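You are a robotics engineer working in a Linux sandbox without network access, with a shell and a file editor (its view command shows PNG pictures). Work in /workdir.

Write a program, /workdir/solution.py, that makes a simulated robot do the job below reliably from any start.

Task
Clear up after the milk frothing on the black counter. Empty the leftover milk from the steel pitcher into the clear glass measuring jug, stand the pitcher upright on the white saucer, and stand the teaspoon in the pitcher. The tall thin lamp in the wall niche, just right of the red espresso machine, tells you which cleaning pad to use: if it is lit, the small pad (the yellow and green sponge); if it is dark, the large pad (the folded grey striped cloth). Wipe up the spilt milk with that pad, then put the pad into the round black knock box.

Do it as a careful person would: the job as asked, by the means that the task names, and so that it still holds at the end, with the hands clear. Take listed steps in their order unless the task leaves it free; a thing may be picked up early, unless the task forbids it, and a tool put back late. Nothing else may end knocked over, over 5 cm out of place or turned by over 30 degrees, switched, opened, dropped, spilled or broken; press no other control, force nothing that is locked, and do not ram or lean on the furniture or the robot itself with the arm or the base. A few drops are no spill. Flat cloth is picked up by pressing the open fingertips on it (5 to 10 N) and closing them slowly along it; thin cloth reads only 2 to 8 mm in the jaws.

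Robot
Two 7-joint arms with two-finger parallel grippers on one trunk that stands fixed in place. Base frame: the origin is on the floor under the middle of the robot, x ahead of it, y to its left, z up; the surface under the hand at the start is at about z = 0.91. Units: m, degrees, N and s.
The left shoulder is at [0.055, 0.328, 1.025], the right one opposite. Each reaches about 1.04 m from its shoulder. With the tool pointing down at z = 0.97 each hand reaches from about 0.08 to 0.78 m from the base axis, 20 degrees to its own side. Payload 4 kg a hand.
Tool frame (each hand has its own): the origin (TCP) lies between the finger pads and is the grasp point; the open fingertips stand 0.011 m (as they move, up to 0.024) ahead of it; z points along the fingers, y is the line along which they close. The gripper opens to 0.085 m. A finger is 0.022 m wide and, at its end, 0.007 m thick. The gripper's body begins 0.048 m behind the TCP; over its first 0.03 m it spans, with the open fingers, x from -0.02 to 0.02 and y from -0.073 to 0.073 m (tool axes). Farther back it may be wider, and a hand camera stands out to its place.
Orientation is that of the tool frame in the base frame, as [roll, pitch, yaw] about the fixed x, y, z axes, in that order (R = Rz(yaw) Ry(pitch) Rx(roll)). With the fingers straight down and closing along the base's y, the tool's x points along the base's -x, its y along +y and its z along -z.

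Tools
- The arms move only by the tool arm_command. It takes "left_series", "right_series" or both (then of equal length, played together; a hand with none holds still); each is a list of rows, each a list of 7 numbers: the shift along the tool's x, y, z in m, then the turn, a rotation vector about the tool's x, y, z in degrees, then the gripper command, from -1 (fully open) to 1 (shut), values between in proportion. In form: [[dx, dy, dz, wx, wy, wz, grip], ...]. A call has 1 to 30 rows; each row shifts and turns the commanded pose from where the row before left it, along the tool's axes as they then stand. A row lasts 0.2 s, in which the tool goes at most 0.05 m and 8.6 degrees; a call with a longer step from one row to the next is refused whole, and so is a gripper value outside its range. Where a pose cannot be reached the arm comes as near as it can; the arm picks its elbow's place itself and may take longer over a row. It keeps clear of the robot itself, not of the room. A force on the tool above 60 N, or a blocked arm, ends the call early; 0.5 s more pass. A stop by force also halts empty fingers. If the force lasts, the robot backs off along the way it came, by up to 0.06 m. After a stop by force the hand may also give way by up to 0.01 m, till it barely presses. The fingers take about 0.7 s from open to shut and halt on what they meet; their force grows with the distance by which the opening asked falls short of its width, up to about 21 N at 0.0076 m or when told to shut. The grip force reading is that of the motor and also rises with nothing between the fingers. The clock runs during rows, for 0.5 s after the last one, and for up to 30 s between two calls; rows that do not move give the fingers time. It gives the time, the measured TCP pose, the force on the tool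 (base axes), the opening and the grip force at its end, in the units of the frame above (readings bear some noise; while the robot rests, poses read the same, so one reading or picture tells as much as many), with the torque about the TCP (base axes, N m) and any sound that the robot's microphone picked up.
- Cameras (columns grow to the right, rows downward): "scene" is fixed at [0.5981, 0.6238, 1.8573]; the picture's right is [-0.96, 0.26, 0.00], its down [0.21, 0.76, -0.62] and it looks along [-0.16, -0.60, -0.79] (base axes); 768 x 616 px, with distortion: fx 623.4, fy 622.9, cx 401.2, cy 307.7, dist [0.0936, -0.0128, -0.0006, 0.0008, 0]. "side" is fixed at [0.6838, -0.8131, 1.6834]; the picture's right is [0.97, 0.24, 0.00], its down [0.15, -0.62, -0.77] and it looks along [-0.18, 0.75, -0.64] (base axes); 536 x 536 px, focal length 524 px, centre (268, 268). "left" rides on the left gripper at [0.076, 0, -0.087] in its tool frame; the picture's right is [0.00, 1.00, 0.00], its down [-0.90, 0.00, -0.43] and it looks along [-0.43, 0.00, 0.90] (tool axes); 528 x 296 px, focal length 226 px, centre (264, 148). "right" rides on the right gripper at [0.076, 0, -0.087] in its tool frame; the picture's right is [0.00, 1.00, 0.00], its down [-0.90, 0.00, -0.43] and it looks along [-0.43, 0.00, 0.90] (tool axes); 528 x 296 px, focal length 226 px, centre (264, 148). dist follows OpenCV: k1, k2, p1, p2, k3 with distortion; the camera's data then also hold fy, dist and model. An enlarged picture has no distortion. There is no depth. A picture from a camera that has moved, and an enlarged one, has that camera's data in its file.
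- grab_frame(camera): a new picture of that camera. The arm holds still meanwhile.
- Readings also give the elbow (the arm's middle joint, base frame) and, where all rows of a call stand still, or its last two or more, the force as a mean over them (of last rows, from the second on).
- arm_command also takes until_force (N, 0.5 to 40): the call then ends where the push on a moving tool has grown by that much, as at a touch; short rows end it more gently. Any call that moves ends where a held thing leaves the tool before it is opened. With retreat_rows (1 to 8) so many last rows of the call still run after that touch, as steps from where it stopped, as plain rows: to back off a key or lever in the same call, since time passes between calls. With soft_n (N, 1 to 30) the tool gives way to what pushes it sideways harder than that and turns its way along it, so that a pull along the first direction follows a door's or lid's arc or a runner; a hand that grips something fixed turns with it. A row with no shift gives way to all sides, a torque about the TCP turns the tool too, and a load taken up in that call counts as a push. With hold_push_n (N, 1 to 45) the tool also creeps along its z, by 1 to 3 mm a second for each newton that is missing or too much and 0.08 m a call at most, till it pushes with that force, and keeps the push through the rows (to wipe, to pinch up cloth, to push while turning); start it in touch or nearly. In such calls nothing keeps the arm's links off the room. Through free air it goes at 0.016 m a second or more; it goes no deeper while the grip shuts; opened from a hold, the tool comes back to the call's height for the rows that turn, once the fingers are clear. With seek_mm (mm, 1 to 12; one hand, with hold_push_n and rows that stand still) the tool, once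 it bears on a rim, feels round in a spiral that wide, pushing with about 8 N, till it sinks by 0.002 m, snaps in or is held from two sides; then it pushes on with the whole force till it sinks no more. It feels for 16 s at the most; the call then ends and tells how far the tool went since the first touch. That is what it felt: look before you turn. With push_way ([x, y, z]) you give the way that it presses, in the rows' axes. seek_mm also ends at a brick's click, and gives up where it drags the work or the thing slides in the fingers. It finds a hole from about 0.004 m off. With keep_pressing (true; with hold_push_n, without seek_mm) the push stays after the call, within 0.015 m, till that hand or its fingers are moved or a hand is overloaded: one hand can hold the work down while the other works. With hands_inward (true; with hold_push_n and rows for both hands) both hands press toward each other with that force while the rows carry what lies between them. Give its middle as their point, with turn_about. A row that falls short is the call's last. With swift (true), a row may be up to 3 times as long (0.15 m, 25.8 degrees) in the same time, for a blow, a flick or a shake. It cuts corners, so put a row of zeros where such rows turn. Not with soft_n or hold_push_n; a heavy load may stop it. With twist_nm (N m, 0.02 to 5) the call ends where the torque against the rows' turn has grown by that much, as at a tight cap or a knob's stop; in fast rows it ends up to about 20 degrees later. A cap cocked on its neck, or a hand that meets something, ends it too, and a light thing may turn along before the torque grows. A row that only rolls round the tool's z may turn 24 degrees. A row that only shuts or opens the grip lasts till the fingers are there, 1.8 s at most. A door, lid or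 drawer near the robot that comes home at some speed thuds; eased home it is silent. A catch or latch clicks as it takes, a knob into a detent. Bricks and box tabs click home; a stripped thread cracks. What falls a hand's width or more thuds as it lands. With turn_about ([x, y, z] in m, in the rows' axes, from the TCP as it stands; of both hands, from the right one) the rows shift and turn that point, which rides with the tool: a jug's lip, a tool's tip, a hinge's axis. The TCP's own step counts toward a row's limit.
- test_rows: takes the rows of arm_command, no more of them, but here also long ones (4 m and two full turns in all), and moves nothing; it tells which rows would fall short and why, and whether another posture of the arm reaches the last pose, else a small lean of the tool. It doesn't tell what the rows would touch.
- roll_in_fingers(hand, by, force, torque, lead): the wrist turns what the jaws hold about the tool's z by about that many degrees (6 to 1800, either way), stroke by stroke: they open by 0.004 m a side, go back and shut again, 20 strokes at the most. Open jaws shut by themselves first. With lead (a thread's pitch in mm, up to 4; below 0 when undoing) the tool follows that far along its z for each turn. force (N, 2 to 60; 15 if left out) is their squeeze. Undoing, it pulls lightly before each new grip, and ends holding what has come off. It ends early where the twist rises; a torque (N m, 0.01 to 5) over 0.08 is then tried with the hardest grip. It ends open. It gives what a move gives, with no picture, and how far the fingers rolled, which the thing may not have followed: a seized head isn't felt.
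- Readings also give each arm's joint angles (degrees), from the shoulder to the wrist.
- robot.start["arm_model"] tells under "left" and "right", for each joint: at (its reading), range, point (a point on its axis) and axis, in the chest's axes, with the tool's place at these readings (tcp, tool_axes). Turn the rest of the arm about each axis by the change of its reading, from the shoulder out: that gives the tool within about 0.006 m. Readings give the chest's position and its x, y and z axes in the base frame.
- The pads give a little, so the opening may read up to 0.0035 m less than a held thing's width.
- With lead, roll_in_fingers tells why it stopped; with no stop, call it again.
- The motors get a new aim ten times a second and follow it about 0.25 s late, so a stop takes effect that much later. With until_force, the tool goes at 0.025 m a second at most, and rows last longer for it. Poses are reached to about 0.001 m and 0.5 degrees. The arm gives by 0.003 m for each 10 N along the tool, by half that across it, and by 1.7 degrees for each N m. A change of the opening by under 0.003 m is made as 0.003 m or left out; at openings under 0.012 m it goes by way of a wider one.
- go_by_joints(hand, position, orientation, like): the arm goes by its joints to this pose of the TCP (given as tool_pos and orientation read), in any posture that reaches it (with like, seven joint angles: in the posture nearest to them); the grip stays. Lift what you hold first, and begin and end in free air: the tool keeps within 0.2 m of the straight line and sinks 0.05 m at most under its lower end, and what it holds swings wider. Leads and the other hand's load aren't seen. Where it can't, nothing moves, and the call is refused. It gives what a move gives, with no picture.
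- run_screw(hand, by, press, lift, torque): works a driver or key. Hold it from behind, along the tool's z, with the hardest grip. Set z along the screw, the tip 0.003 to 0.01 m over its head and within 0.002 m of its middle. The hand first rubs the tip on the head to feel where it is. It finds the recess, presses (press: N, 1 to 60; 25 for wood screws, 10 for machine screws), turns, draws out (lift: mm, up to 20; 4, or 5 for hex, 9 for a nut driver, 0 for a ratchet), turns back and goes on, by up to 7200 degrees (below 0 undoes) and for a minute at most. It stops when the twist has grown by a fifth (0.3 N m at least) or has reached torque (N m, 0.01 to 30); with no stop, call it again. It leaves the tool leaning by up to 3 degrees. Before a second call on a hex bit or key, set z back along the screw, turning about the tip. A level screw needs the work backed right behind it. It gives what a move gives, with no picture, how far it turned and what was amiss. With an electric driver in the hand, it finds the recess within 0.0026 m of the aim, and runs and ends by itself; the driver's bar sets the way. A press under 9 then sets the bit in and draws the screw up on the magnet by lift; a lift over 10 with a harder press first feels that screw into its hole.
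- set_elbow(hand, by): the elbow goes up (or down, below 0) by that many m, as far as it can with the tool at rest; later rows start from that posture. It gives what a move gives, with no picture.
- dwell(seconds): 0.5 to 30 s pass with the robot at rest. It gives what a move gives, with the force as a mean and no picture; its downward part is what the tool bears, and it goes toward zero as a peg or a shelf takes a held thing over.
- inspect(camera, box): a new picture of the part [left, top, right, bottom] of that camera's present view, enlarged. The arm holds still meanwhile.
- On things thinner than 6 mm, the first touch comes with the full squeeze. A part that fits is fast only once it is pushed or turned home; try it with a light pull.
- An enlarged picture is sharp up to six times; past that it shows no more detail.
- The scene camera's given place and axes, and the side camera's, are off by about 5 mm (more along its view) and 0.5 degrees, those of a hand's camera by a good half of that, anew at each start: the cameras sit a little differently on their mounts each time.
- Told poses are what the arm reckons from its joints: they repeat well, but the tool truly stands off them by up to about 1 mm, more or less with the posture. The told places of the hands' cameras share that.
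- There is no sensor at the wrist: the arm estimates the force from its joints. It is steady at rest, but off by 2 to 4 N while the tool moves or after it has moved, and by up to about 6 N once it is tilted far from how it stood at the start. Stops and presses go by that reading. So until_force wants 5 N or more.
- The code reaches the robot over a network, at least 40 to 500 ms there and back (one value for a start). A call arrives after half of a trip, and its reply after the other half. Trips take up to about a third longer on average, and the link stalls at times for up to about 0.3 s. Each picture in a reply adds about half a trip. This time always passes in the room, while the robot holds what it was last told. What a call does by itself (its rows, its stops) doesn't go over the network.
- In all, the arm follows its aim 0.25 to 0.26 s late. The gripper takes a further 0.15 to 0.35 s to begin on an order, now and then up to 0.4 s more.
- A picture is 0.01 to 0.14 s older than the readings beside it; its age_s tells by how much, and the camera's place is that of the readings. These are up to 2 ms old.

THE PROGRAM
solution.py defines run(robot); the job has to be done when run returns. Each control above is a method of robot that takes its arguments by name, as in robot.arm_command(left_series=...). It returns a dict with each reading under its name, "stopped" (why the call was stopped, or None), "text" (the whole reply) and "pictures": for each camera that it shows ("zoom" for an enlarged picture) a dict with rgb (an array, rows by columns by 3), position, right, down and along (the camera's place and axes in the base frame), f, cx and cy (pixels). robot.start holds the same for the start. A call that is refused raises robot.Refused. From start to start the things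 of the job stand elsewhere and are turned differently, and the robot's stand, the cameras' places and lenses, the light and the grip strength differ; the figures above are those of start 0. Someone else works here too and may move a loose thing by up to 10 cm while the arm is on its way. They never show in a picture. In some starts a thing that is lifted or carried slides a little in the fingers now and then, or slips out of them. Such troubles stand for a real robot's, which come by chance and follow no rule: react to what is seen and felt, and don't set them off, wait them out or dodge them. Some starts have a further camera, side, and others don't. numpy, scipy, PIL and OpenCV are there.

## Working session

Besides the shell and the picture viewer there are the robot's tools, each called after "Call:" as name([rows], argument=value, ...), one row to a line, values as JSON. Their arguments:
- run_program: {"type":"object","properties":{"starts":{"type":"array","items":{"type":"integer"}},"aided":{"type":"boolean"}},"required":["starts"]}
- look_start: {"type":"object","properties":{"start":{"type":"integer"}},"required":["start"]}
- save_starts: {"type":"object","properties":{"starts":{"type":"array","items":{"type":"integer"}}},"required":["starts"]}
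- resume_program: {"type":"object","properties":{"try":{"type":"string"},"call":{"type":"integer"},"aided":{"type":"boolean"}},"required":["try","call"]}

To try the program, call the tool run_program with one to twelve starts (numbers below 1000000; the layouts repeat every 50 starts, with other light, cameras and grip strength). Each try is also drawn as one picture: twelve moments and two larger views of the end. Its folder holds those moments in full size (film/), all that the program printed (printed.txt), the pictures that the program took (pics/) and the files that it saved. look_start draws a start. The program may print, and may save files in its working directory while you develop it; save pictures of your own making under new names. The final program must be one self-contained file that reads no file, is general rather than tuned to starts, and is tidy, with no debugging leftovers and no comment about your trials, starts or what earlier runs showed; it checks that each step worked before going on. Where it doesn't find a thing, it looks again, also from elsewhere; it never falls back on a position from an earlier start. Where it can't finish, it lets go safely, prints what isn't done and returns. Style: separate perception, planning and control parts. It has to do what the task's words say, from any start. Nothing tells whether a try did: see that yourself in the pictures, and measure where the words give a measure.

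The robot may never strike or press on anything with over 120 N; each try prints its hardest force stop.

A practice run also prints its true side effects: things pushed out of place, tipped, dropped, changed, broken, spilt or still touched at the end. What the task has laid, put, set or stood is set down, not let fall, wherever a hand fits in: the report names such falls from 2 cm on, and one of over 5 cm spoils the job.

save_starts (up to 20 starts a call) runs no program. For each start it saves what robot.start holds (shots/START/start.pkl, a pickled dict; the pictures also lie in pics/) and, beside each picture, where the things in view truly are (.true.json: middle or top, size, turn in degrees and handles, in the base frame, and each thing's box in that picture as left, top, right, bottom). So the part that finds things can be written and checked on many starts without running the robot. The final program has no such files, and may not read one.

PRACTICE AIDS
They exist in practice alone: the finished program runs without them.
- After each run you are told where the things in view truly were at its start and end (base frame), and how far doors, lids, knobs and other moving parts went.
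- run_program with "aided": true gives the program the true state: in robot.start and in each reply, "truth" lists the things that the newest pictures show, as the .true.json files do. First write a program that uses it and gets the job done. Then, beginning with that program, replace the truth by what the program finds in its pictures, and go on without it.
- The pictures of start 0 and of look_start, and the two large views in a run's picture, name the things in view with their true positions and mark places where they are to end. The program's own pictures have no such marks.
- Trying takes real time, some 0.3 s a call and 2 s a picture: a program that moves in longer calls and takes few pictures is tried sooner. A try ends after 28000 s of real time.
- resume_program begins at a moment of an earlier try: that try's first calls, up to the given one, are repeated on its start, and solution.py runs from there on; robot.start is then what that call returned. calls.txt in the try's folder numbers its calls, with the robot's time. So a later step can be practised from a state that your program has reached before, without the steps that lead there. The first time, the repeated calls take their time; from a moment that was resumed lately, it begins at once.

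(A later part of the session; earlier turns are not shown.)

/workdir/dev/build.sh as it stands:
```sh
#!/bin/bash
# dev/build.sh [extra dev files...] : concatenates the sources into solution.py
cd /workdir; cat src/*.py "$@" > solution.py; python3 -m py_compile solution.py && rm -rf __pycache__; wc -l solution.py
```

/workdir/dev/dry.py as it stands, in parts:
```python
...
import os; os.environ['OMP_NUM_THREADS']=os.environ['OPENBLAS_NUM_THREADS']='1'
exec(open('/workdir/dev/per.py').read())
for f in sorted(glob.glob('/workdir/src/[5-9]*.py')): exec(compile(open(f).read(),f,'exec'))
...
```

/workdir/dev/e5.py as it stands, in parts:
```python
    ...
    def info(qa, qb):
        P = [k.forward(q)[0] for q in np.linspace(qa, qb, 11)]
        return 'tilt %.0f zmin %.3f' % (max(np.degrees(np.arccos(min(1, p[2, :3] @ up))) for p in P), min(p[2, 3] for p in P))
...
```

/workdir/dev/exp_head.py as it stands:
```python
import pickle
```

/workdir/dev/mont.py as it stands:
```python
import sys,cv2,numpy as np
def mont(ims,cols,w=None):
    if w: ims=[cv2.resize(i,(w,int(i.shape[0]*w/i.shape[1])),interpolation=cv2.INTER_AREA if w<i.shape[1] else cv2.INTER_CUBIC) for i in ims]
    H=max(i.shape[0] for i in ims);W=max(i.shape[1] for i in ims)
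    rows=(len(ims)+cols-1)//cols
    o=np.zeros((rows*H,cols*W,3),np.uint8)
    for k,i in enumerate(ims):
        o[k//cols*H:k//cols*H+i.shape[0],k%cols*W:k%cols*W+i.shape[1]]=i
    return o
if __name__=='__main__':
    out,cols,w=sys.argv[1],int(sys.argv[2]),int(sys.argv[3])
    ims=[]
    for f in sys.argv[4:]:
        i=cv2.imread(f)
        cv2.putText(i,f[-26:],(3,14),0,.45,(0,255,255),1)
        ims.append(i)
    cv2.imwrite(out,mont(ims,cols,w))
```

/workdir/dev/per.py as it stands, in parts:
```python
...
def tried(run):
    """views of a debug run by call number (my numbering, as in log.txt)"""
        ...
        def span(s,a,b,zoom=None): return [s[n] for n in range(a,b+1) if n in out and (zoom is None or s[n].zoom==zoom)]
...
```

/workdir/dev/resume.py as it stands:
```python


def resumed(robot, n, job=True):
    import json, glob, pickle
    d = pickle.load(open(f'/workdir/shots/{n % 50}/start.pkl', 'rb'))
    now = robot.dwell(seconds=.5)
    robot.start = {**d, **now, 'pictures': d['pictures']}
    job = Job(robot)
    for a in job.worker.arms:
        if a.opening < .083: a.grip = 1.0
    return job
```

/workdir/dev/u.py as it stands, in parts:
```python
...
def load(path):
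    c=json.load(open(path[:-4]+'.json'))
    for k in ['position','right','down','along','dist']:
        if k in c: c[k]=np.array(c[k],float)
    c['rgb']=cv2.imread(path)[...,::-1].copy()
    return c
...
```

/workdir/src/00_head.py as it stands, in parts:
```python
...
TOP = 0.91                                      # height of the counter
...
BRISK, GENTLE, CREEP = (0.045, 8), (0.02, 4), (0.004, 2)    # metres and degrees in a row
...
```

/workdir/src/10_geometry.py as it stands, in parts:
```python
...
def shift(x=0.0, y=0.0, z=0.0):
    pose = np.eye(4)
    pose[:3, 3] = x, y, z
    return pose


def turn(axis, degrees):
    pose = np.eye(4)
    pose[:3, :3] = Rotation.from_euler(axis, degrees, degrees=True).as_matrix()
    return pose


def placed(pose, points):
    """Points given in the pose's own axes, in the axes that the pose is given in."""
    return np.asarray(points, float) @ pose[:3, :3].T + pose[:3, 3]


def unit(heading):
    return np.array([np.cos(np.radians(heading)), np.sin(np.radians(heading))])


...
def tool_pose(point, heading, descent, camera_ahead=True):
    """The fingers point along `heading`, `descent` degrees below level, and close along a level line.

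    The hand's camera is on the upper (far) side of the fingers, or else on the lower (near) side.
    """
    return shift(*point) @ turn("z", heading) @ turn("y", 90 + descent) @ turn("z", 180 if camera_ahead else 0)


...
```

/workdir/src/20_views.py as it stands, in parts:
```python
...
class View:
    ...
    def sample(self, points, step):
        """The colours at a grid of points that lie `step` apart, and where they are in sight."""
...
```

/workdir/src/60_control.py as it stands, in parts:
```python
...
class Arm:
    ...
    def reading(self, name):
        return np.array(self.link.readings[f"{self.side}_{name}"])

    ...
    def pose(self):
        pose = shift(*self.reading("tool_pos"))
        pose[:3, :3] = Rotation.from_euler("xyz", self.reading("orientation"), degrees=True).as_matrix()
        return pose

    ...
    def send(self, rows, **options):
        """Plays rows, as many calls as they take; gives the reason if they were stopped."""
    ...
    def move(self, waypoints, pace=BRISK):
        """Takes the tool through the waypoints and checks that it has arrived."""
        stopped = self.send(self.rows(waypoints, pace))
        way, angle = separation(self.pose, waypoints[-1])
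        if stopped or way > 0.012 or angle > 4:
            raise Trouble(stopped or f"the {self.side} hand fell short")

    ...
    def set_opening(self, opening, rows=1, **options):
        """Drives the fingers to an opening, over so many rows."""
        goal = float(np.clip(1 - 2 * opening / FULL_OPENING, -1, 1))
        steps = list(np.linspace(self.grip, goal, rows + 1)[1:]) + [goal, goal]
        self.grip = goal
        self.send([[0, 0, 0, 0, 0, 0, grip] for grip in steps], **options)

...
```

View /workdir/dev/m.png

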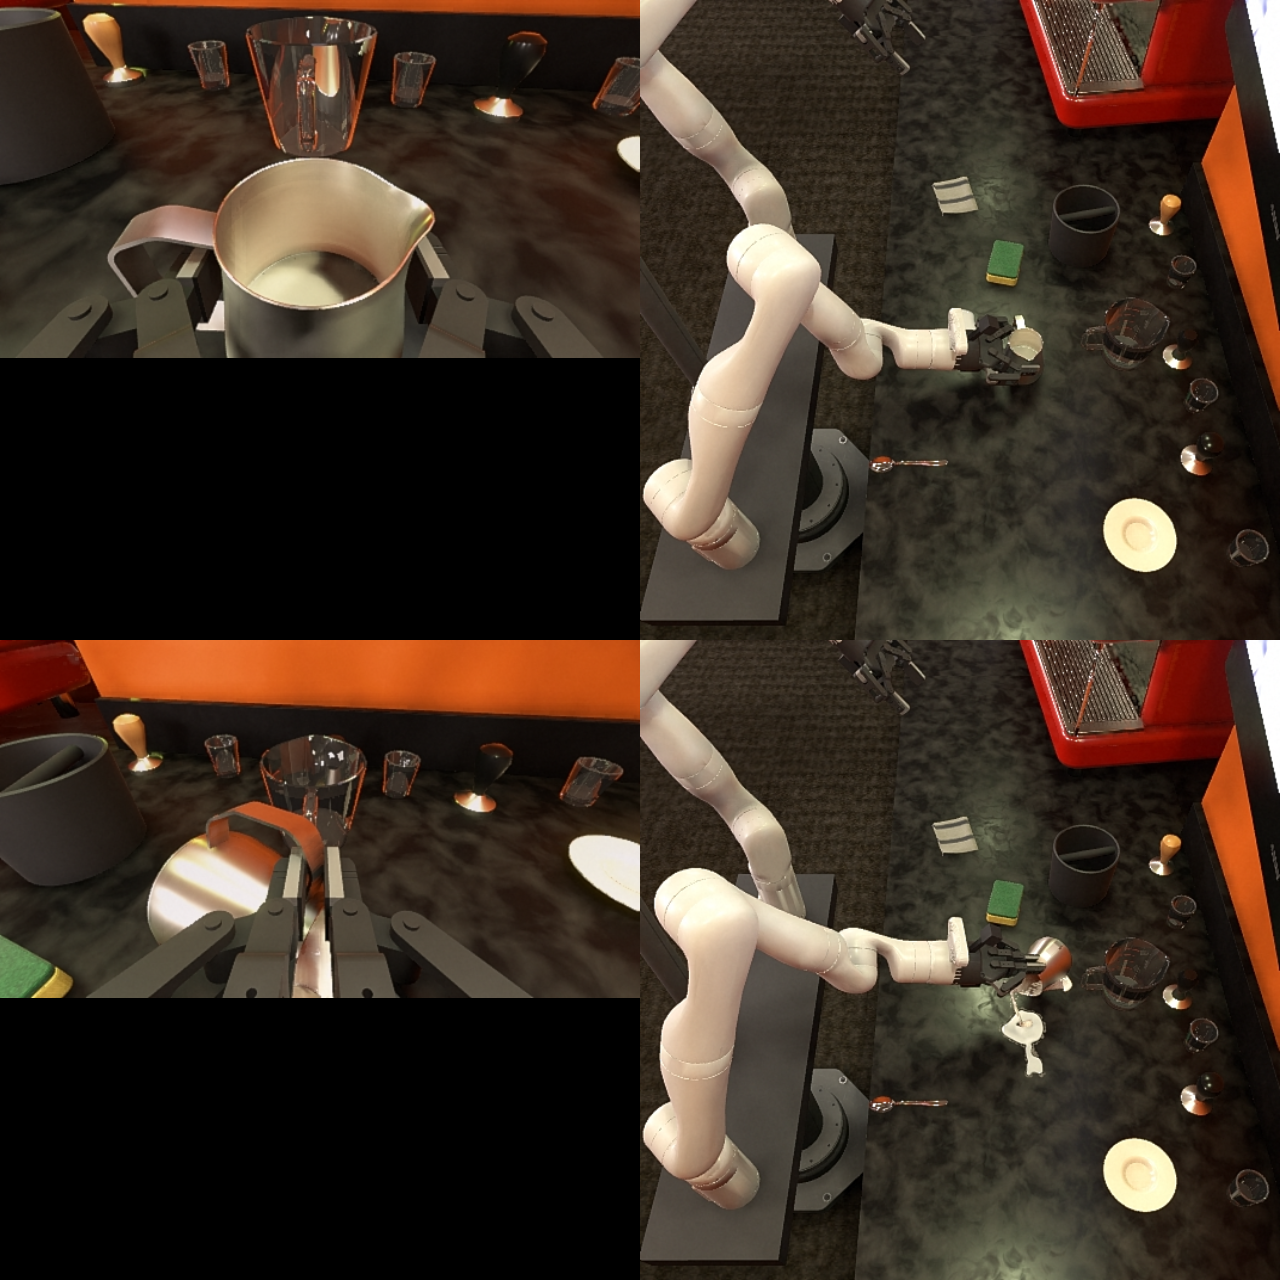

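```bash
cd /workdir && cat > dev/e7.py <<'EOF'
def run(robot):
    job = resumed(robot, 4); a = job.worker.right; P0 = a.pose
    def show(tag):
        r = robot.grab_frame(camera='right'); t = [x for x in r['truth'] if x['name'] == 'milk pitcher']
        print(tag, a.link.readings['time'], a.reading('tool_pos'), a.opening, a.reading('grasp_force'), a.reading('force'), t and (t[0]['centre'], t[0]['yaw'], t[0]['tilt'], t[0]['foot_top_z']), a.link.readings['stopped'])
    show('start')
    rows = a.rows([shift(z=.14) @ P0], GENTLE)
    for part in (rows[:3], rows[3:4], rows[4:5], rows[5:6], rows[6:]):
        st = a.send(part); show('up')
        if st: return
    for k in range(2):
        st = a.send(a.rows([shift(z=.0005) @ P0], GENTLE)); show('down')
        if st: break
        st = a.send(a.rows([shift(z=.14) @ P0], GENTLE)); show('up')
        if st: break
EOF
dev/build.sh dev/resume.py dev/e7.py
```

```text
1622 solution.py
```

Call:
resume_program(try="019_start4", call=29, aided=true)

```text
start 4: the program ran to its end; ended at 63 s after 20 calls; force stops 0; side effects: pitcher is still touched; sponge was laid on the spill, not wiped over it; picture: runs/021_start4/film.png
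truly, at the start (base frame, m): milk pitcher middle [0.61, -0.021, 0.958], turned -82.0 degrees; measuring jug middle [0.796, -0.004, 0.966], turned 7.0 degrees; saucer middle [0.79, -0.36, 0.919], turned 102.0 degrees; teaspoon middle [0.399, -0.235, 0.917], turned -177.0 degrees; sponge middle [0.59, 0.218, 0.926]; knock box middle [0.757, 0.281, 0.97], turned -77.0 degrees
truly, at the end (base frame, m): milk pitcher middle [0.609, -0.02, 1.09], turned -81.0 degrees; measuring jug middle [0.796, -0.004, 0.966], turned 7.0 degrees; saucer middle [0.79, -0.36, 0.919], turned 102.0 degrees; teaspoon middle [0.399, -0.235, 0.917], turned -177.0 degrees; sponge middle [0.59, 0.218, 0.926]; knock box middle [0.757, 0.281, 0.97], turned -77.0 degrees; tamper middle [0.922, -0.015, 0.956], turned -90.0 degrees; tasting glass middle [0.936, -0.116, 0.94], turned -90.0 degrees; tamper middle [0.915, -0.229, 0.958], turned -90.0 degrees; bar cloth middle [0.479, 0.431, 0.913], its own corners [[0.427, 0.475, 0.911], [0.425, 0.469, 0.913], [0.426, 0.468, 0.914], [0.429, 0.472, 0.917]], 28% lying open; right steam arm middle [0.764, 0.583, 1.205], turned to 0.0 degrees (shut 0.0, open 100.0); tasting glass middle [0.958, 0.178, 0.94], turned -90.0 degrees
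truly, parts that move: right steam arm turns from 0 (shut) to 100 (open) degrees: 0 at the start, 0 to 0 on the way, 0 at the end
start 47.6 [ 0.6177 -0.0364  0.9754] 0.0752 26.6 [-0.1  0.1  6.9] ([0.609, -0.02, 0.958], -81.0, 0, [0.91, 1.007]) None
up 49.1 [ 0.6175 -0.0359  1.0099] 0.0752 26.6 [-1.6  0.5  0.9] ([0.609, -0.02, 0.993], -81.0, 0, [0.944, 1.041]) None
up 49.9 [ 0.6177 -0.0362  1.0278] 0.0752 27.0 [-1.2  3.4  0.8] ([0.61, -0.02, 1.011], -81.0, 0, [0.962, 1.06]) None
up 50.8 [ 0.618  -0.0359  1.0451] 0.0752 26.5 [-2.8 -0.2  2.6] ([0.61, -0.02, 1.028], -81.0, 0, [0.98, 1.077]) None
up 51.6 [ 0.6174 -0.0361  1.0625] 0.0752 26.9 [-2.9 -0.3  1. ] ([0.609, -0.02, 1.046], -81.0, 0, [0.997, 1.094]) None
up 53.1 [ 0.6176 -0.0362  1.115 ] 0.0752 26.9 [-2.3  1.   0.6] ([0.609, -0.02, 1.098], -81.0, 0, [1.049, 1.147]) None
down 55.5 [ 0.6178 -0.0363  0.9754] 0.0752 26.8 [-2.5  0.3  3.8] ([0.61, -0.02, 0.959], -81.0, 0, [0.91, 1.007]) None
up 58.2 [ 0.6174 -0.0362  1.1163] 0.0736 23.5 [-2.4  1.3  0.5] ([0.609, -0.02, 1.095], -81.0, 0, [1.046, 1.143]) None
down 60.8 [ 0.6181 -0.0357  0.9797] 0.0736 22.8 [-4.1  1.5  9. ] ([0.609, -0.019, 0.958], -81.0, 0, [0.91, 1.007]) None
up 63.3 [ 0.6179 -0.0362  1.1113] 0.0736 22.6 [-3.8  0.8  0.9] ([0.609, -0.02, 1.09], -81.0, 0, [1.042, 1.139]) None
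```

```bash
cd /workdir && python3 - <<'EOF'
import json,glob
for f in glob.glob('shots/4/pics/*scene.true.json'):
    for x in json.load(open(f))['things']:
        if x['name'] in('milk pitcher','teaspoon','measuring jug','bar cloth','knock box'): print(x)
exec(open('dev/per.py').read())
ims=[]
for run,a,b in (('019_start4',23,29),('019_start11',18,23)):
    V=tried(run)
    for v in V.span(a,b):
        if v.camera!='right': continue
        p,yaw=v.info['things']['pitcher']
        P=shift(*p)@turn('z',yaw)
        for yo in (0,):
            X,Z=np.meshgrid(np.arange(-.085,.05,.0002),np.arange(.11,-.005,-.0002))
            cam=placed(np.linalg.inv(P),v.pose[:3,3]); y=np.sign(cam[1])*.007
            pts=placed(P,np.stack([X,np.full_like(X,y),Z],-1))
            rgb,seen=v.sample(pts,.0002); im=(np.sqrt(rgb[...,::-1])*255).astype(np.uint8).copy()
            for x in np.arange(-.08,.05,.01):
                c=int((x+.085)/.0002); cv2.line(im,(c,0),(c,im.shape[0]),(0,255,0),1) if x<-.025 else 0; cv2.putText(im,'%d'%round(x*1000),(c,10),0,.35,(0,255,255))
            for z in np.arange(0,.11,.01):
                r=int((.11-z)/.0002); cv2.line(im,(0,r),(280,r),(0,255,0),1); cv2.putText(im,'%d'%round(z*1000),(0,r),0,.35,(0,255,255))
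            ims.append(im); print(run,v.info['n'],v.zoom,cam)
cv2.imwrite('dev/m.png',mont(ims[-4:],2))
EOF
```

```text
{'name': 'milk pitcher', 'centre': [0.61, -0.021, 0.958], 'size': [0.118, 0.083, 0.097], 'yaw': -82.0, 'tilt': 0, 'foot_top_z': [0.91, 1.007], 'box': [350, 274, 400, 344]}
{'name': 'measuring jug', 'centre': [0.796, -0.004, 0.966], 'size': [0.154, 0.111, 0.112], 'yaw': 7.0, 'tilt': 0, 'foot_top_z': [0.91, 1.022], 'box': [209, 313, 314, 399]}
{'name': 'teaspoon', 'centre': [0.399, -0.235, 0.917], 'size': [0.14, 0.029, 0.014], 'yaw': -177.0, 'tilt': 0, 'foot_top_z': [0.91, 0.924], 'handles': [[0.418, -0.234, 0.917]], 'box': [415, 185, 483, 214]}
{'name': 'knock box', 'centre': [0.757, 0.281, 0.97], 'size': [0.14, 0.15, 0.12], 'yaw': -77.0, 'tilt': 0, 'foot_top_z': [0.91, 1.03], 'box': [290, 457, 395, 577]}
019_start4 24 False [ 0.0009 -0.1431  0.1821]
019_start11 19 False [ 0.0021 -0.1429  0.1807]
```

View /workdir/dev/m.png

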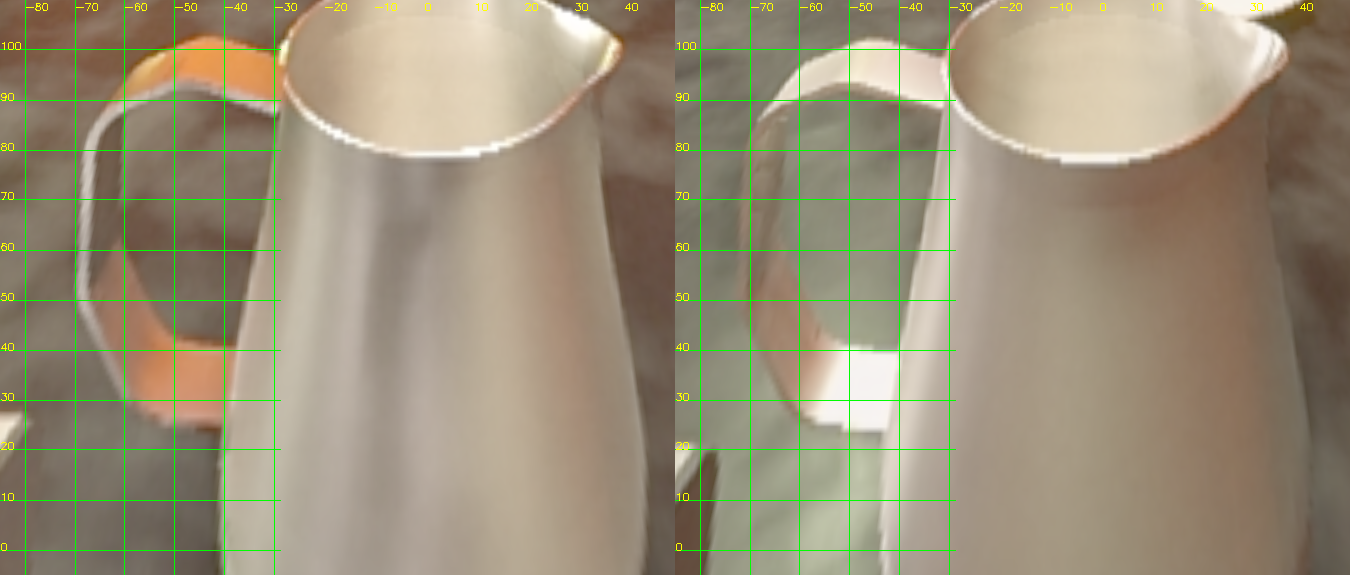

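```bash
cd /workdir && cat > dev/e7.py <<'EOF'
def run(robot):
    job = resumed(robot, 4); a = job.worker.right
    P = shift(.6127, -.0368, TOP) @ turn('z', -82)
    G = P @ tool_pose((-.0695, 0, .068), 90, 8)
    def show(tag):
        r = robot.grab_frame(camera='right'); t = [x for x in r['truth'] if x['name'] == 'milk pitcher']
        own = a.pose @ np.linalg.inv(G) @ P
        print(tag, a.link.readings['time'], a.reading('tool_pos'), a.opening, a.reading('grasp_force'), a.reading('force'), a.reading('wrist_torque'), t and ((1000 * placed(np.linalg.inv(own), t[0]['centre'])).round(), t[0]['yaw'], t[0]['tilt'], t[0]['foot_top_z']), a.link.readings['stopped'])
    a.set_opening(.026)
    a.move([G @ shift(z=-.085)], GENTLE); show('off')
    a.move([G], GENTLE); show('in')
    a.set_opening(0, rows=3); show('shut'); P0 = a.pose
    for k in range(7):
        st = a.send(a.rows([shift(z=.14) @ P0], GENTLE)); show('up')
        if st: break
        st = a.send(a.rows([shift(z=.002) @ P0], GENTLE)); show('down')
        if st: break
EOF
dev/build.sh dev/resume.py dev/e7.py
```

```text
1624 solution.py
```

Call:
resume_program(try="019_start4", call=26, aided=true)

```text
start 4: the program ran to its end; ended at 85 s after 36 calls; force stops 0; side effects: pitcher is still touched; sponge was laid on the spill, not wiped over it; picture: runs/022_start4/film.png
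truly, at the start (base frame, m): milk pitcher middle [0.61, -0.021, 0.958], turned -82.0 degrees; measuring jug middle [0.796, -0.004, 0.966], turned 7.0 degrees; saucer middle [0.79, -0.36, 0.919], turned 102.0 degrees; teaspoon middle [0.399, -0.235, 0.917], turned -177.0 degrees; sponge middle [0.59, 0.218, 0.926]; knock box middle [0.757, 0.281, 0.97], turned -77.0 degrees
truly, at the end (base frame, m): milk pitcher middle [0.609, -0.021, 0.961], turned -78.0 degrees; measuring jug middle [0.796, -0.004, 0.966], turned 7.0 degrees; saucer middle [0.79, -0.36, 0.919], turned 102.0 degrees; teaspoon middle [0.399, -0.235, 0.917], turned -177.0 degrees; sponge middle [0.59, 0.218, 0.926]; knock box middle [0.757, 0.281, 0.97], turned -77.0 degrees; tamper middle [0.922, -0.015, 0.956], turned -90.0 degrees; tasting glass middle [0.936, -0.116, 0.94], turned -90.0 degrees; tasting glass middle [0.958, 0.178, 0.94], turned -90.0 degrees; tamper middle [0.915, -0.229, 0.958], turned -90.0 degrees; bar cloth middle [0.479, 0.431, 0.913], its own corners [[0.427, 0.475, 0.911], [0.425, 0.469, 0.913], [0.426, 0.468, 0.914], [0.429, 0.472, 0.917]], 28% lying open; right steam arm middle [0.764, 0.583, 1.205], turned to 0.0 degrees (shut 0.0, open 100.0)
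truly, parts that move: right steam arm turns from 0 (shut) to 100 (open) degrees: 0 at the start, 0 to 0 on the way, 0 at the end
off 46.1 [0.5195 0.0204 0.9897] 0.0264 0.0 [-3.3 -0.1  5. ] [0.09 0.66 0.13] (array([-15.,  84.,  37.]), -82.0, 0, [0.91, 1.007]) None
in 48.1 [0.603  0.0318 0.9773] 0.0264 0.0 [-2.7  1.4  5.3] [-0.03  0.71 -0.05] (array([-16.,  -0.,  49.]), -82.0, 0, [0.91, 1.007]) None
shut 50.4 [0.6032 0.0317 0.9769] 0.0056 25.3 [-2.5  0.6  5.2] [0.39 0.62 0.08] (array([-16.,  -0.,  54.]), -82.0, 6, [0.909, 1.017]) None
up 53.0 [0.6032 0.0333 1.1173] 0.0056 25.1 [-2.9  0.1  0.8] [ 0.31  0.47 -0.02] (array([-16.,  -2.,  51.]), -83.0, 6, [1.045, 1.155]) None
down 55.5 [0.6031 0.0309 0.9788] 0.0056 25.0 [-3.4  0.3  4.6] [0.46 0.98 0.24] (array([-16.,  -2.,  51.]), -80.0, 6, [0.907, 1.017]) None
up 58.0 [0.6038 0.0307 1.117 ] 0.0056 24.7 [-2.8  1.6  0.2] [ 0.39  0.52 -0.29] (array([-16.,  -2.,  51.]), -81.0, 5, [1.045, 1.154]) None
down 60.4 [0.603  0.0315 0.9779] 0.0056 25.6 [-2.3  1.5  2.2] [0.5  0.8  0.03] (array([-16.,  -2.,  52.]), -81.0, 6, [0.907, 1.016]) None
up 63.0 [0.6033 0.0329 1.1182] 0.0056 24.8 [-4.   1.7  1.1] [ 0.32  0.39 -0.27] (array([-15.,  -3.,  51.]), -81.0, 6, [1.046, 1.156]) None
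down 65.5 [0.603  0.0319 0.979 ] 0.0056 25.4 [-3.5  1.5  3.8] [0.37 0.81 0.08] (array([-16.,  -2.,  51.]), -81.0, 6, [0.907, 1.016]) None
up 67.9 [0.6035 0.0313 1.1171] 0.0056 25.7 [-2.3  0.3  1. ] [ 0.4   0.55 -0.17] (array([-16.,  -2.,  51.]), -81.0, 6, [1.045, 1.154]) None
down 70.4 [0.6024 0.0312 0.9781] 0.0056 25.7 [-3.   0.6  3.4] [0.46 0.78 0.19] (array([-17.,  -1.,  51.]), -77.0, 6, [0.905, 1.017]) None
up 72.8 [0.6028 0.0319 1.1172] 0.0056 25.2 [-3.7  3.2  1.3] [ 0.43  0.61 -0.48] (array([-16.,  -2.,  51.]), -78.0, 6, [1.044, 1.155]) None
down 75.3 [0.6031 0.0318 0.9779] 0.0056 25.0 [-1.9  0.5  2. ] [0.57 0.68 0.25] (array([-16.,  -1.,  51.]), -77.0, 6, [0.905, 1.017]) None
up 77.7 [0.6032 0.032  1.1178] 0.0056 24.9 [-2.7  0.2  2.2] [ 0.57  0.52 -0.05] (array([-16.,  -2.,  52.]), -77.0, 6, [1.045, 1.156]) None
down 80.2 [0.6036 0.0311 0.9784] 0.0056 25.2 [-1.8  1.2  3.4] [0.53 0.87 0.16] (array([-16.,  -2.,  51.]), -78.0, 6, [0.906, 1.017]) None
up 82.7 [0.603  0.0316 1.1175] 0.0056 25.4 [-2.4  0.7 -0.1] [ 0.48  0.4  -0.26] (array([-15.,  -1.,  51.]), -78.0, 6, [1.044, 1.156]) None
down 85.1 [0.6029 0.0318 0.9779] 0.0056 25.1 [-1.8  1.1  1.3] [0.5  0.59 0.03] (array([-16.,  -1.,  51.]), -78.0, 6, [0.905, 1.016]) None
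```

```bash
cd /workdir && python3 - <<'EOF'
import cv2,glob,sys
sys.path.insert(0,'dev')
from mont import mont
fs=sorted(glob.glob('runs/022_start4/pics/*right.png'))
fs=[fs[i] for i in (1,2,3,-2)]
print(fs)
ims=[cv2.imread(f) for f in fs]
ims=[cv2.resize(i,(700,int(i.shape[0]*700/i.shape[1]))) for i in ims]
cv2.imwrite('dev/m.png',mont(ims,2))
EOF
```

```text
['runs/022_start4/pics/039_right.png', 'runs/022_start4/pics/042_right.png', 'runs/022_start4/pics/044_right.png', 'runs/022_start4/pics/072_right.png']
```

View /workdir/dev/m.png

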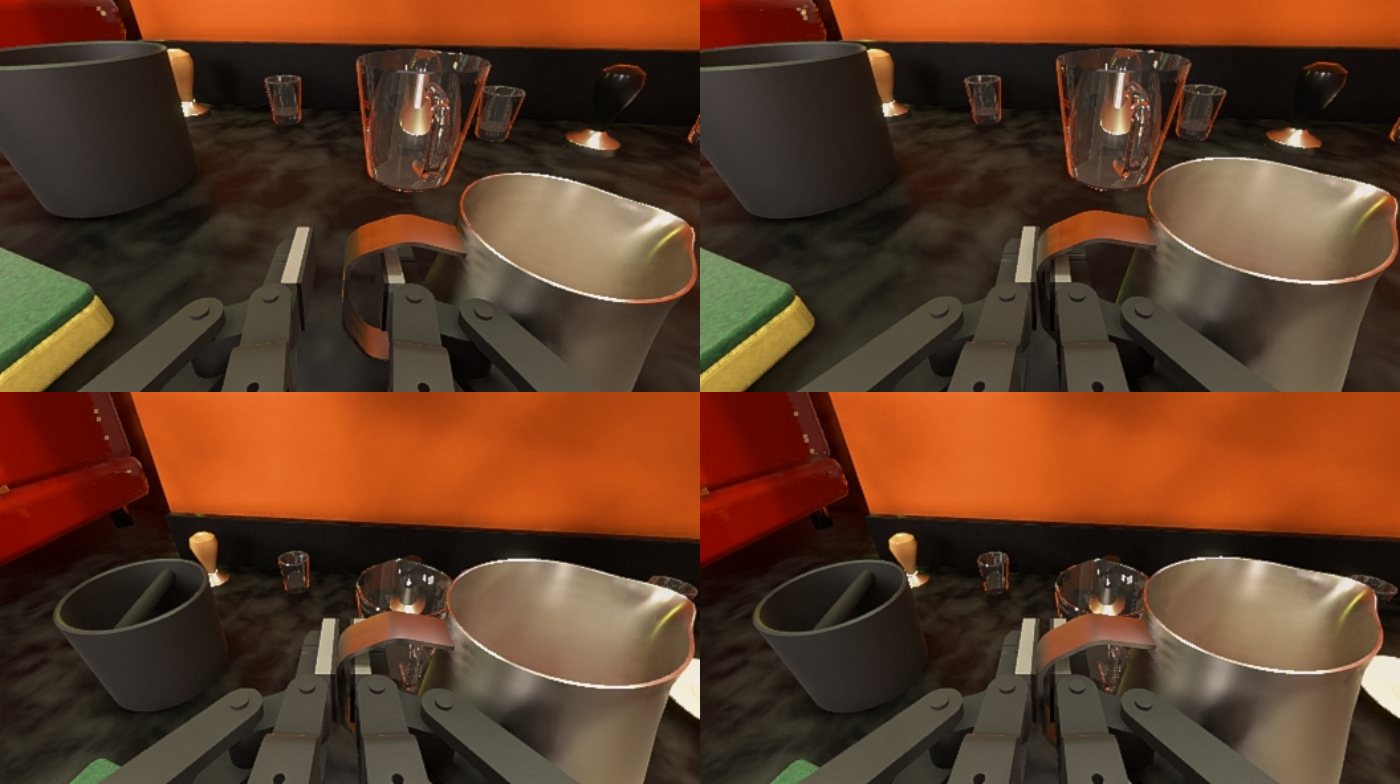

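```bash
cd /workdir && cat > dev/e7.py <<'EOF'
def run(robot):
    job = resumed(robot, 4); a = job.worker.right
    def true():
        t = [x for x in robot.grab_frame(camera='right')['truth'] if x['name'] == 'milk pitcher'][0]
        return t, shift(*(t['centre'][:2] + .0165 * unit(t['yaw'])), TOP) @ turn('z', t['yaw'])
    def show(tag):
        t, _ = true(); own = a.pose @ np.linalg.inv(G) @ P
        print(tag, a.link.readings['time'], a.reading('tool_pos'), a.opening, a.reading('grasp_force'), (1000 * placed(np.linalg.inv(own), t['centre'])).round(), t['yaw'], t['tilt'], t['foot_top_z'], a.link.readings['stopped'])
    for d, z in ((24, .065), (16, .0665), (8, .068), (8, .064)):
        P = true()[1]
        G = P @ shift(-.0695, 0, z) @ turn('y', 6) @ tool_pose((0, 0, 0), 90, d) @ shift(z=.003)
        a.set_opening(.026)
        a.move([G @ shift(z=-.07), G], GENTLE); show('in %d' % d)
        a.set_opening(0, rows=3); show('shut'); P0 = a.pose
        for k in range(4):
            st = a.send(a.rows([shift(z=.14) @ P0], GENTLE)); show('up')
            if st: return
            st = a.send(a.rows([shift(z=.012 if k < 3 else .002) @ P0], GENTLE))
            if st: return
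        a.set_opening(.026); a.move([G @ shift(z=-.07)], GENTLE)
EOF
dev/build.sh dev/resume.py dev/e7.py
```

```text
1627 solution.py
```

Call:
resume_program(try="019_start4", call=26, aided=true)

```text
start 4: the program ran to its end; ended at 160 s after 81 calls; force stops 0; side effects: sponge was laid on the spill, not wiped over it; picture: runs/023_start4/film.png
truly, at the start (base frame, m): milk pitcher middle [0.61, -0.021, 0.958], turned -82.0 degrees; measuring jug middle [0.796, -0.004, 0.966], turned 7.0 degrees; saucer middle [0.79, -0.36, 0.919], turned 102.0 degrees; teaspoon middle [0.399, -0.235, 0.917], turned -177.0 degrees; sponge middle [0.59, 0.218, 0.926]; knock box middle [0.757, 0.281, 0.97], turned -77.0 degrees
truly, at the end (base frame, m): milk pitcher middle [0.626, -0.022, 0.958], turned -76.0 degrees; measuring jug middle [0.796, -0.004, 0.966], turned 7.0 degrees; saucer middle [0.79, -0.36, 0.919], turned 102.0 degrees; teaspoon middle [0.399, -0.235, 0.917], turned -177.0 degrees; sponge middle [0.59, 0.218, 0.926]; knock box middle [0.757, 0.281, 0.97], turned -77.0 degrees; tamper middle [0.922, -0.015, 0.956], turned -90.0 degrees; tasting glass middle [0.936, -0.116, 0.94], turned -90.0 degrees; bar cloth middle [0.479, 0.431, 0.913], its own corners [[0.427, 0.475, 0.911], [0.425, 0.469, 0.913], [0.426, 0.468, 0.914], [0.429, 0.472, 0.917]], 28% lying open; right steam arm middle [0.764, 0.583, 1.205], turned to 0.0 degrees (shut 0.0, open 100.0); tamper middle [0.915, -0.229, 0.958], turned -90.0 degrees; tasting glass middle [0.958, 0.178, 0.94], turned -90.0 degrees
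truly, parts that move: right steam arm turns from 0 (shut) to 100 (open) degrees: 0 at the start, 0 to 0 on the way, 0 at the end
in 24 46.7 [0.606  0.0322 0.9736] 0.0264 0.0 [-14.   4.  48.] -85.0 0 [0.91, 1.007] None
shut 49.0 [0.6059 0.0322 0.975 ] 0.0061 26.1 [-18.   5.  48.] -84.0 0 [0.91, 1.007] None
up 51.6 [0.6062 0.0319 1.1138] 0.0061 26.0 [-17.   4.  46.] -84.0 1 [1.047, 1.146] None
up 56.5 [0.6055 0.0327 1.1157] 0.0061 25.8 [-17.   4.  47.] -84.0 0 [1.05, 1.148] None
up 61.4 [0.6062 0.0318 1.1152] 0.0061 26.1 [-17.   4.  46.] -84.0 0 [1.049, 1.147] None
up 66.4 [0.6053 0.0323 1.1159] 0.0061 26.1 [-17.   5.  46.] -84.0 1 [1.049, 1.148] None
in 16 75.9 [0.6115 0.0302 0.9753] 0.0256 0.0 [-15.   4.  49.] -84.0 0 [0.91, 1.007] None
shut 78.3 [0.611  0.0298 0.9758] 0.0056 25.3 [-18.   4.  48.] -83.0 0 [0.91, 1.007] None
up 81.0 [0.6114 0.0309 1.1164] 0.0056 25.7 [-18.   3.  45.] -83.0 1 [1.046, 1.144] None
up 85.8 [0.611  0.0308 1.116 ] 0.0056 25.6 [-18.   4.  45.] -83.0 0 [1.046, 1.144] None
up 90.6 [0.6119 0.0308 1.1166] 0.0056 25.8 [-18.   3.  44.] -83.0 0 [1.046, 1.144] None
up 95.4 [0.61   0.0311 1.1164] 0.0056 25.5 [-18.   4.  42.] -82.0 2 [1.043, 1.143] None
in 8 105.6 [0.6159 0.0327 0.9778] 0.0259 0.0 [-15.   1.  48.] -79.0 0 [0.91, 1.007] None
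shut 108.1 [0.6161 0.0322 0.9774] 0.0056 25.0 [-18.   1.  49.] -79.0 0 [0.91, 1.007] None
up 110.7 [0.6149 0.0329 1.1187] 0.0056 25.1 [-18.   1.  48.] -79.0 0 [1.05, 1.148] None
up 115.5 [0.6161 0.0323 1.1189] 0.0056 25.1 [-18.   1.  49.] -79.0 0 [1.051, 1.148] None
up 120.3 [0.6166 0.0321 1.1182] 0.0056 25.3 [-18.   2.  48.] -79.0 0 [1.05, 1.148] None
up 125.1 [0.6169 0.032  1.1175] 0.0056 25.0 [-18.  -1.  45.] -77.0 0 [1.046, 1.144] None
in 8 133.9 [0.6135 0.0292 0.9738] 0.0256 0.1 [-16.   3.  48.] -77.0 0 [0.91, 1.007] None
shut 136.3 [0.6129 0.0289 0.9737] 0.0056 25.6 [-18.   4.  49.] -77.0 0 [0.91, 1.007] None
up 139.1 [0.6129 0.0302 1.1138] 0.0056 25.4 [-18.   3.  49.] -77.0 0 [1.05, 1.148] None
up 143.9 [0.6126 0.0295 1.1147] 0.0056 25.3 [-18.   3.  49.] -77.0 0 [1.051, 1.148] None
up 148.8 [0.6129 0.0287 1.1142] 0.0056 24.9 [-17.   3.  49.] -77.0 0 [1.05, 1.148] None
up 153.6 [0.6126 0.0295 1.1143] 0.0056 25.7 [-17.   3.  49.] -77.0 1 [1.05, 1.148] None
```

```bash
cd /workdir && cat dev/dry.py dev/dry2.sh; nproc
```

```text
"""kinematic dry run with true places instead of pictures: python3 dev/dry.py STARTS [seed]"""
import sys,time,pickle,json,glob,traceback
sys.path.insert(0,'/workdir/dev')
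import os; os.environ['OMP_NUM_THREADS']=os.environ['OPENBLAS_NUM_THREADS']='1'
exec(open('/workdir/dev/per.py').read())
for f in sorted(glob.glob('/workdir/src/[5-9]*.py')): exec(compile(open(f).read(),f,'exec'))
class Fake:
    class Refused(Exception): pass
    def __init__(s,n):
        s.start=pickle.load(open(f'/workdir/shots/{n}/start.pkl','rb')); s.k={h:Kinematics(s.start,h) for h in SIDES}
        s.q={h:np.radians(s.start[h+'_joint angles']) for h in s.k}; s.d={k:v for k,v in s.start.items() if k!='pictures'}; s.t=0; s.rng=np.random.default_rng(n); s.width=.078
    def out(s,stopped=None):
        d=dict(s.d); d['stopped']=stopped
        for h in s.k:
            T=s.k[h].forward(s.q[h])[0]; d[h+'_tool_pos']=T[:3,3].round(4).tolist(); d[h+'_orientation']=Rotation.from_matrix(T[:3,:3]).as_euler('xyz',degrees=True).tolist(); d[h+'_joint angles']=np.degrees(s.q[h]).round(1).tolist()
        return d
    def arm_command(s,**kw):
        for h in s.k:
            T=s.k[h].forward(s.q[h])[0]; rows=kw.get(h+'_series',[])
            if 'until_force' in kw and len(rows)<20: rows=rows[:len(rows)//2+1]
            for r in rows:
                assert np.linalg.norm(r[:3])<=.05 and np.linalg.norm(r[3:6])<=8.6,r
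                D=np.eye(4); D[:3,3]=r[:3]; D[:3,:3]=Rotation.from_rotvec(r[3:6],degrees=True).as_matrix(); T=T@D
                q=s.k[h].reach(s.q[h],T); assert q is not None and s.k[h].margin(q)>-1,('reach',np.degrees(s.q[h]))
                s.q[h]=q; s.t+=.2; s.d[h+'_opening']=max((1-r[6])/2*.085,s.width)
        s.t+=.7
        return s.out('touch' if 'until_force' in kw and len(rows)<20 else None)
    def go_by_joints(s,hand,like,position,orientation):
        q=np.radians(like); T=s.k[hand].forward(q)[0]; q2=s.k[hand].reach(q+np.radians(2)*s.rng.normal(size=7),T)
        s.t+=1+np.degrees(np.abs(q-s.q[hand]).max())/20; s.q[hand]=q if q2 is None else q2; return s.out()
    def __getattr__(s,n): return lambda **kw: s.out()
SHIFT={1:(.05,.05),4:(.1,.1),5:(.1,.1),13:(.05,.1)}
def layout(n,seed=0):
    T={k:np.array(v) for k,v in truth(n).items()}
    if 'cloth' not in T:
        mp='/workdir/dev/stands.json'; T['cloth']=np.r_[json.load(open(mp))[str(n)],0]
    spill=T['cloth'][:2]+(.02,-.365); machine=T['cloth'][:2]+(.247,.19)
    if seed:
        rng=np.random.default_rng(seed*100+n); R={'pitcher':.07,'jug':.085,'saucer':.061,'spoon':.07,'sponge':.056,'knock box':.07,'cloth':.07}
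        for k in T:
            if k!='cloth': T[k][2]=rng.uniform(-180,180)
        k=rng.choice([k for k in T if k!='cloth'])
        for _ in range(100):
            p=T[k][:2]+rng.uniform(.04,.1)*unit(rng.uniform(0,360))
            if all(distance(p,T[o])>R[k]+R[o]+.01 for o in T if o!=k) and distance(p,spill)>R[k]+.04 and machine[0]-.39+R[k]<p[0]<machine[0]+.16-R[k] and p[1]<machine[1]-.06-R[k]: T[k][:2]=p; break
    return T,spill,machine
def dry(n,seed=0,pad='sponge',verbose=False):
    T,spill,machine=layout(n,seed); robot=Fake(n); job=Job(robot); sc=job.scene; w=job.worker; log=[]
    job.eyes.views=lambda:[]; job.eyes.close_ups=lambda *a:[]
    sc.survey=lambda v:None; sc.sight=lambda name: sc.things.get(name)
    def fs(): sc.spill=spill+np.vstack([arc((.035,.025))]); return True
    sc.find_spill=fs
    def look_round():
        assert w.go(w.left,facing_lamp(0)); sc.machine=machine
        for a in w.arms: w.stand_by(a)
        for k,v in T.items(): sc.things[k]=Sighting(np.r_[v[:2],TOP],v[2],1.)
        fs(); job.pad=pad
    job.look_round=look_round
    co=w.close_on
    def close_on(arm,name,pose):
        robot.width={'pitcher':.078,'spoon':.007,'sponge':.032,'cloth':.01}[name]; co(arm,name,pose)
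    w.close_on=close_on
    if 'patch' in globals(): patch(job,robot)
    for a in w.arms:
        def li(plan,a=a,f=a.lead_in):
            if len(plan.option.path)>1: log.append('%s%.1f/%d'%(a.side[0],plan.cost,len(plan.route))+('[%.1f]'%plan.option.cost if plan.option.cost>.05 else ''))
            if verbose: print(a.side,plan.cost,[np.degrees(q).round() for q in plan.route])
            f(plan)
        a.lead_in=li
    t=time.time(); print(n,seed,end=': ')
    try: job.run()
    except Exception: traceback.print_exc()
    print('    cpu %.0f sim %.0f'%(time.time()-t,robot.t),*log,flush=True)
if __name__=='__main__':
    ATTEMPTS=int(os.environ.get('ATT',1))
    for n in eval(sys.argv[1]): dry(n,int(sys.argv[2]) if len(sys.argv)>2 else 0,os.environ.get('PAD','sponge'),os.environ.get('V'))
#!/bin/bash
# dev/dry2.sh LO HI SEED : two halves in parallel, one line a start
cd /workdir; m=$(( ($1+$2)/2 ))
timeout 570 python3 dev/dry.py "range($1,$m)" $3 > /tmp/a.txt 2>&1 &
timeout 570 python3 dev/dry.py "range($m,$2)" $3 > /tmp/b.txt 2>&1; wait
cat /tmp/a.txt /tmp/b.txt | grep -v "^Not done" | sed -e ':a' -e 'N;$!ba' -e 's/All done.\n *//g' | cut -c1-220
2
```

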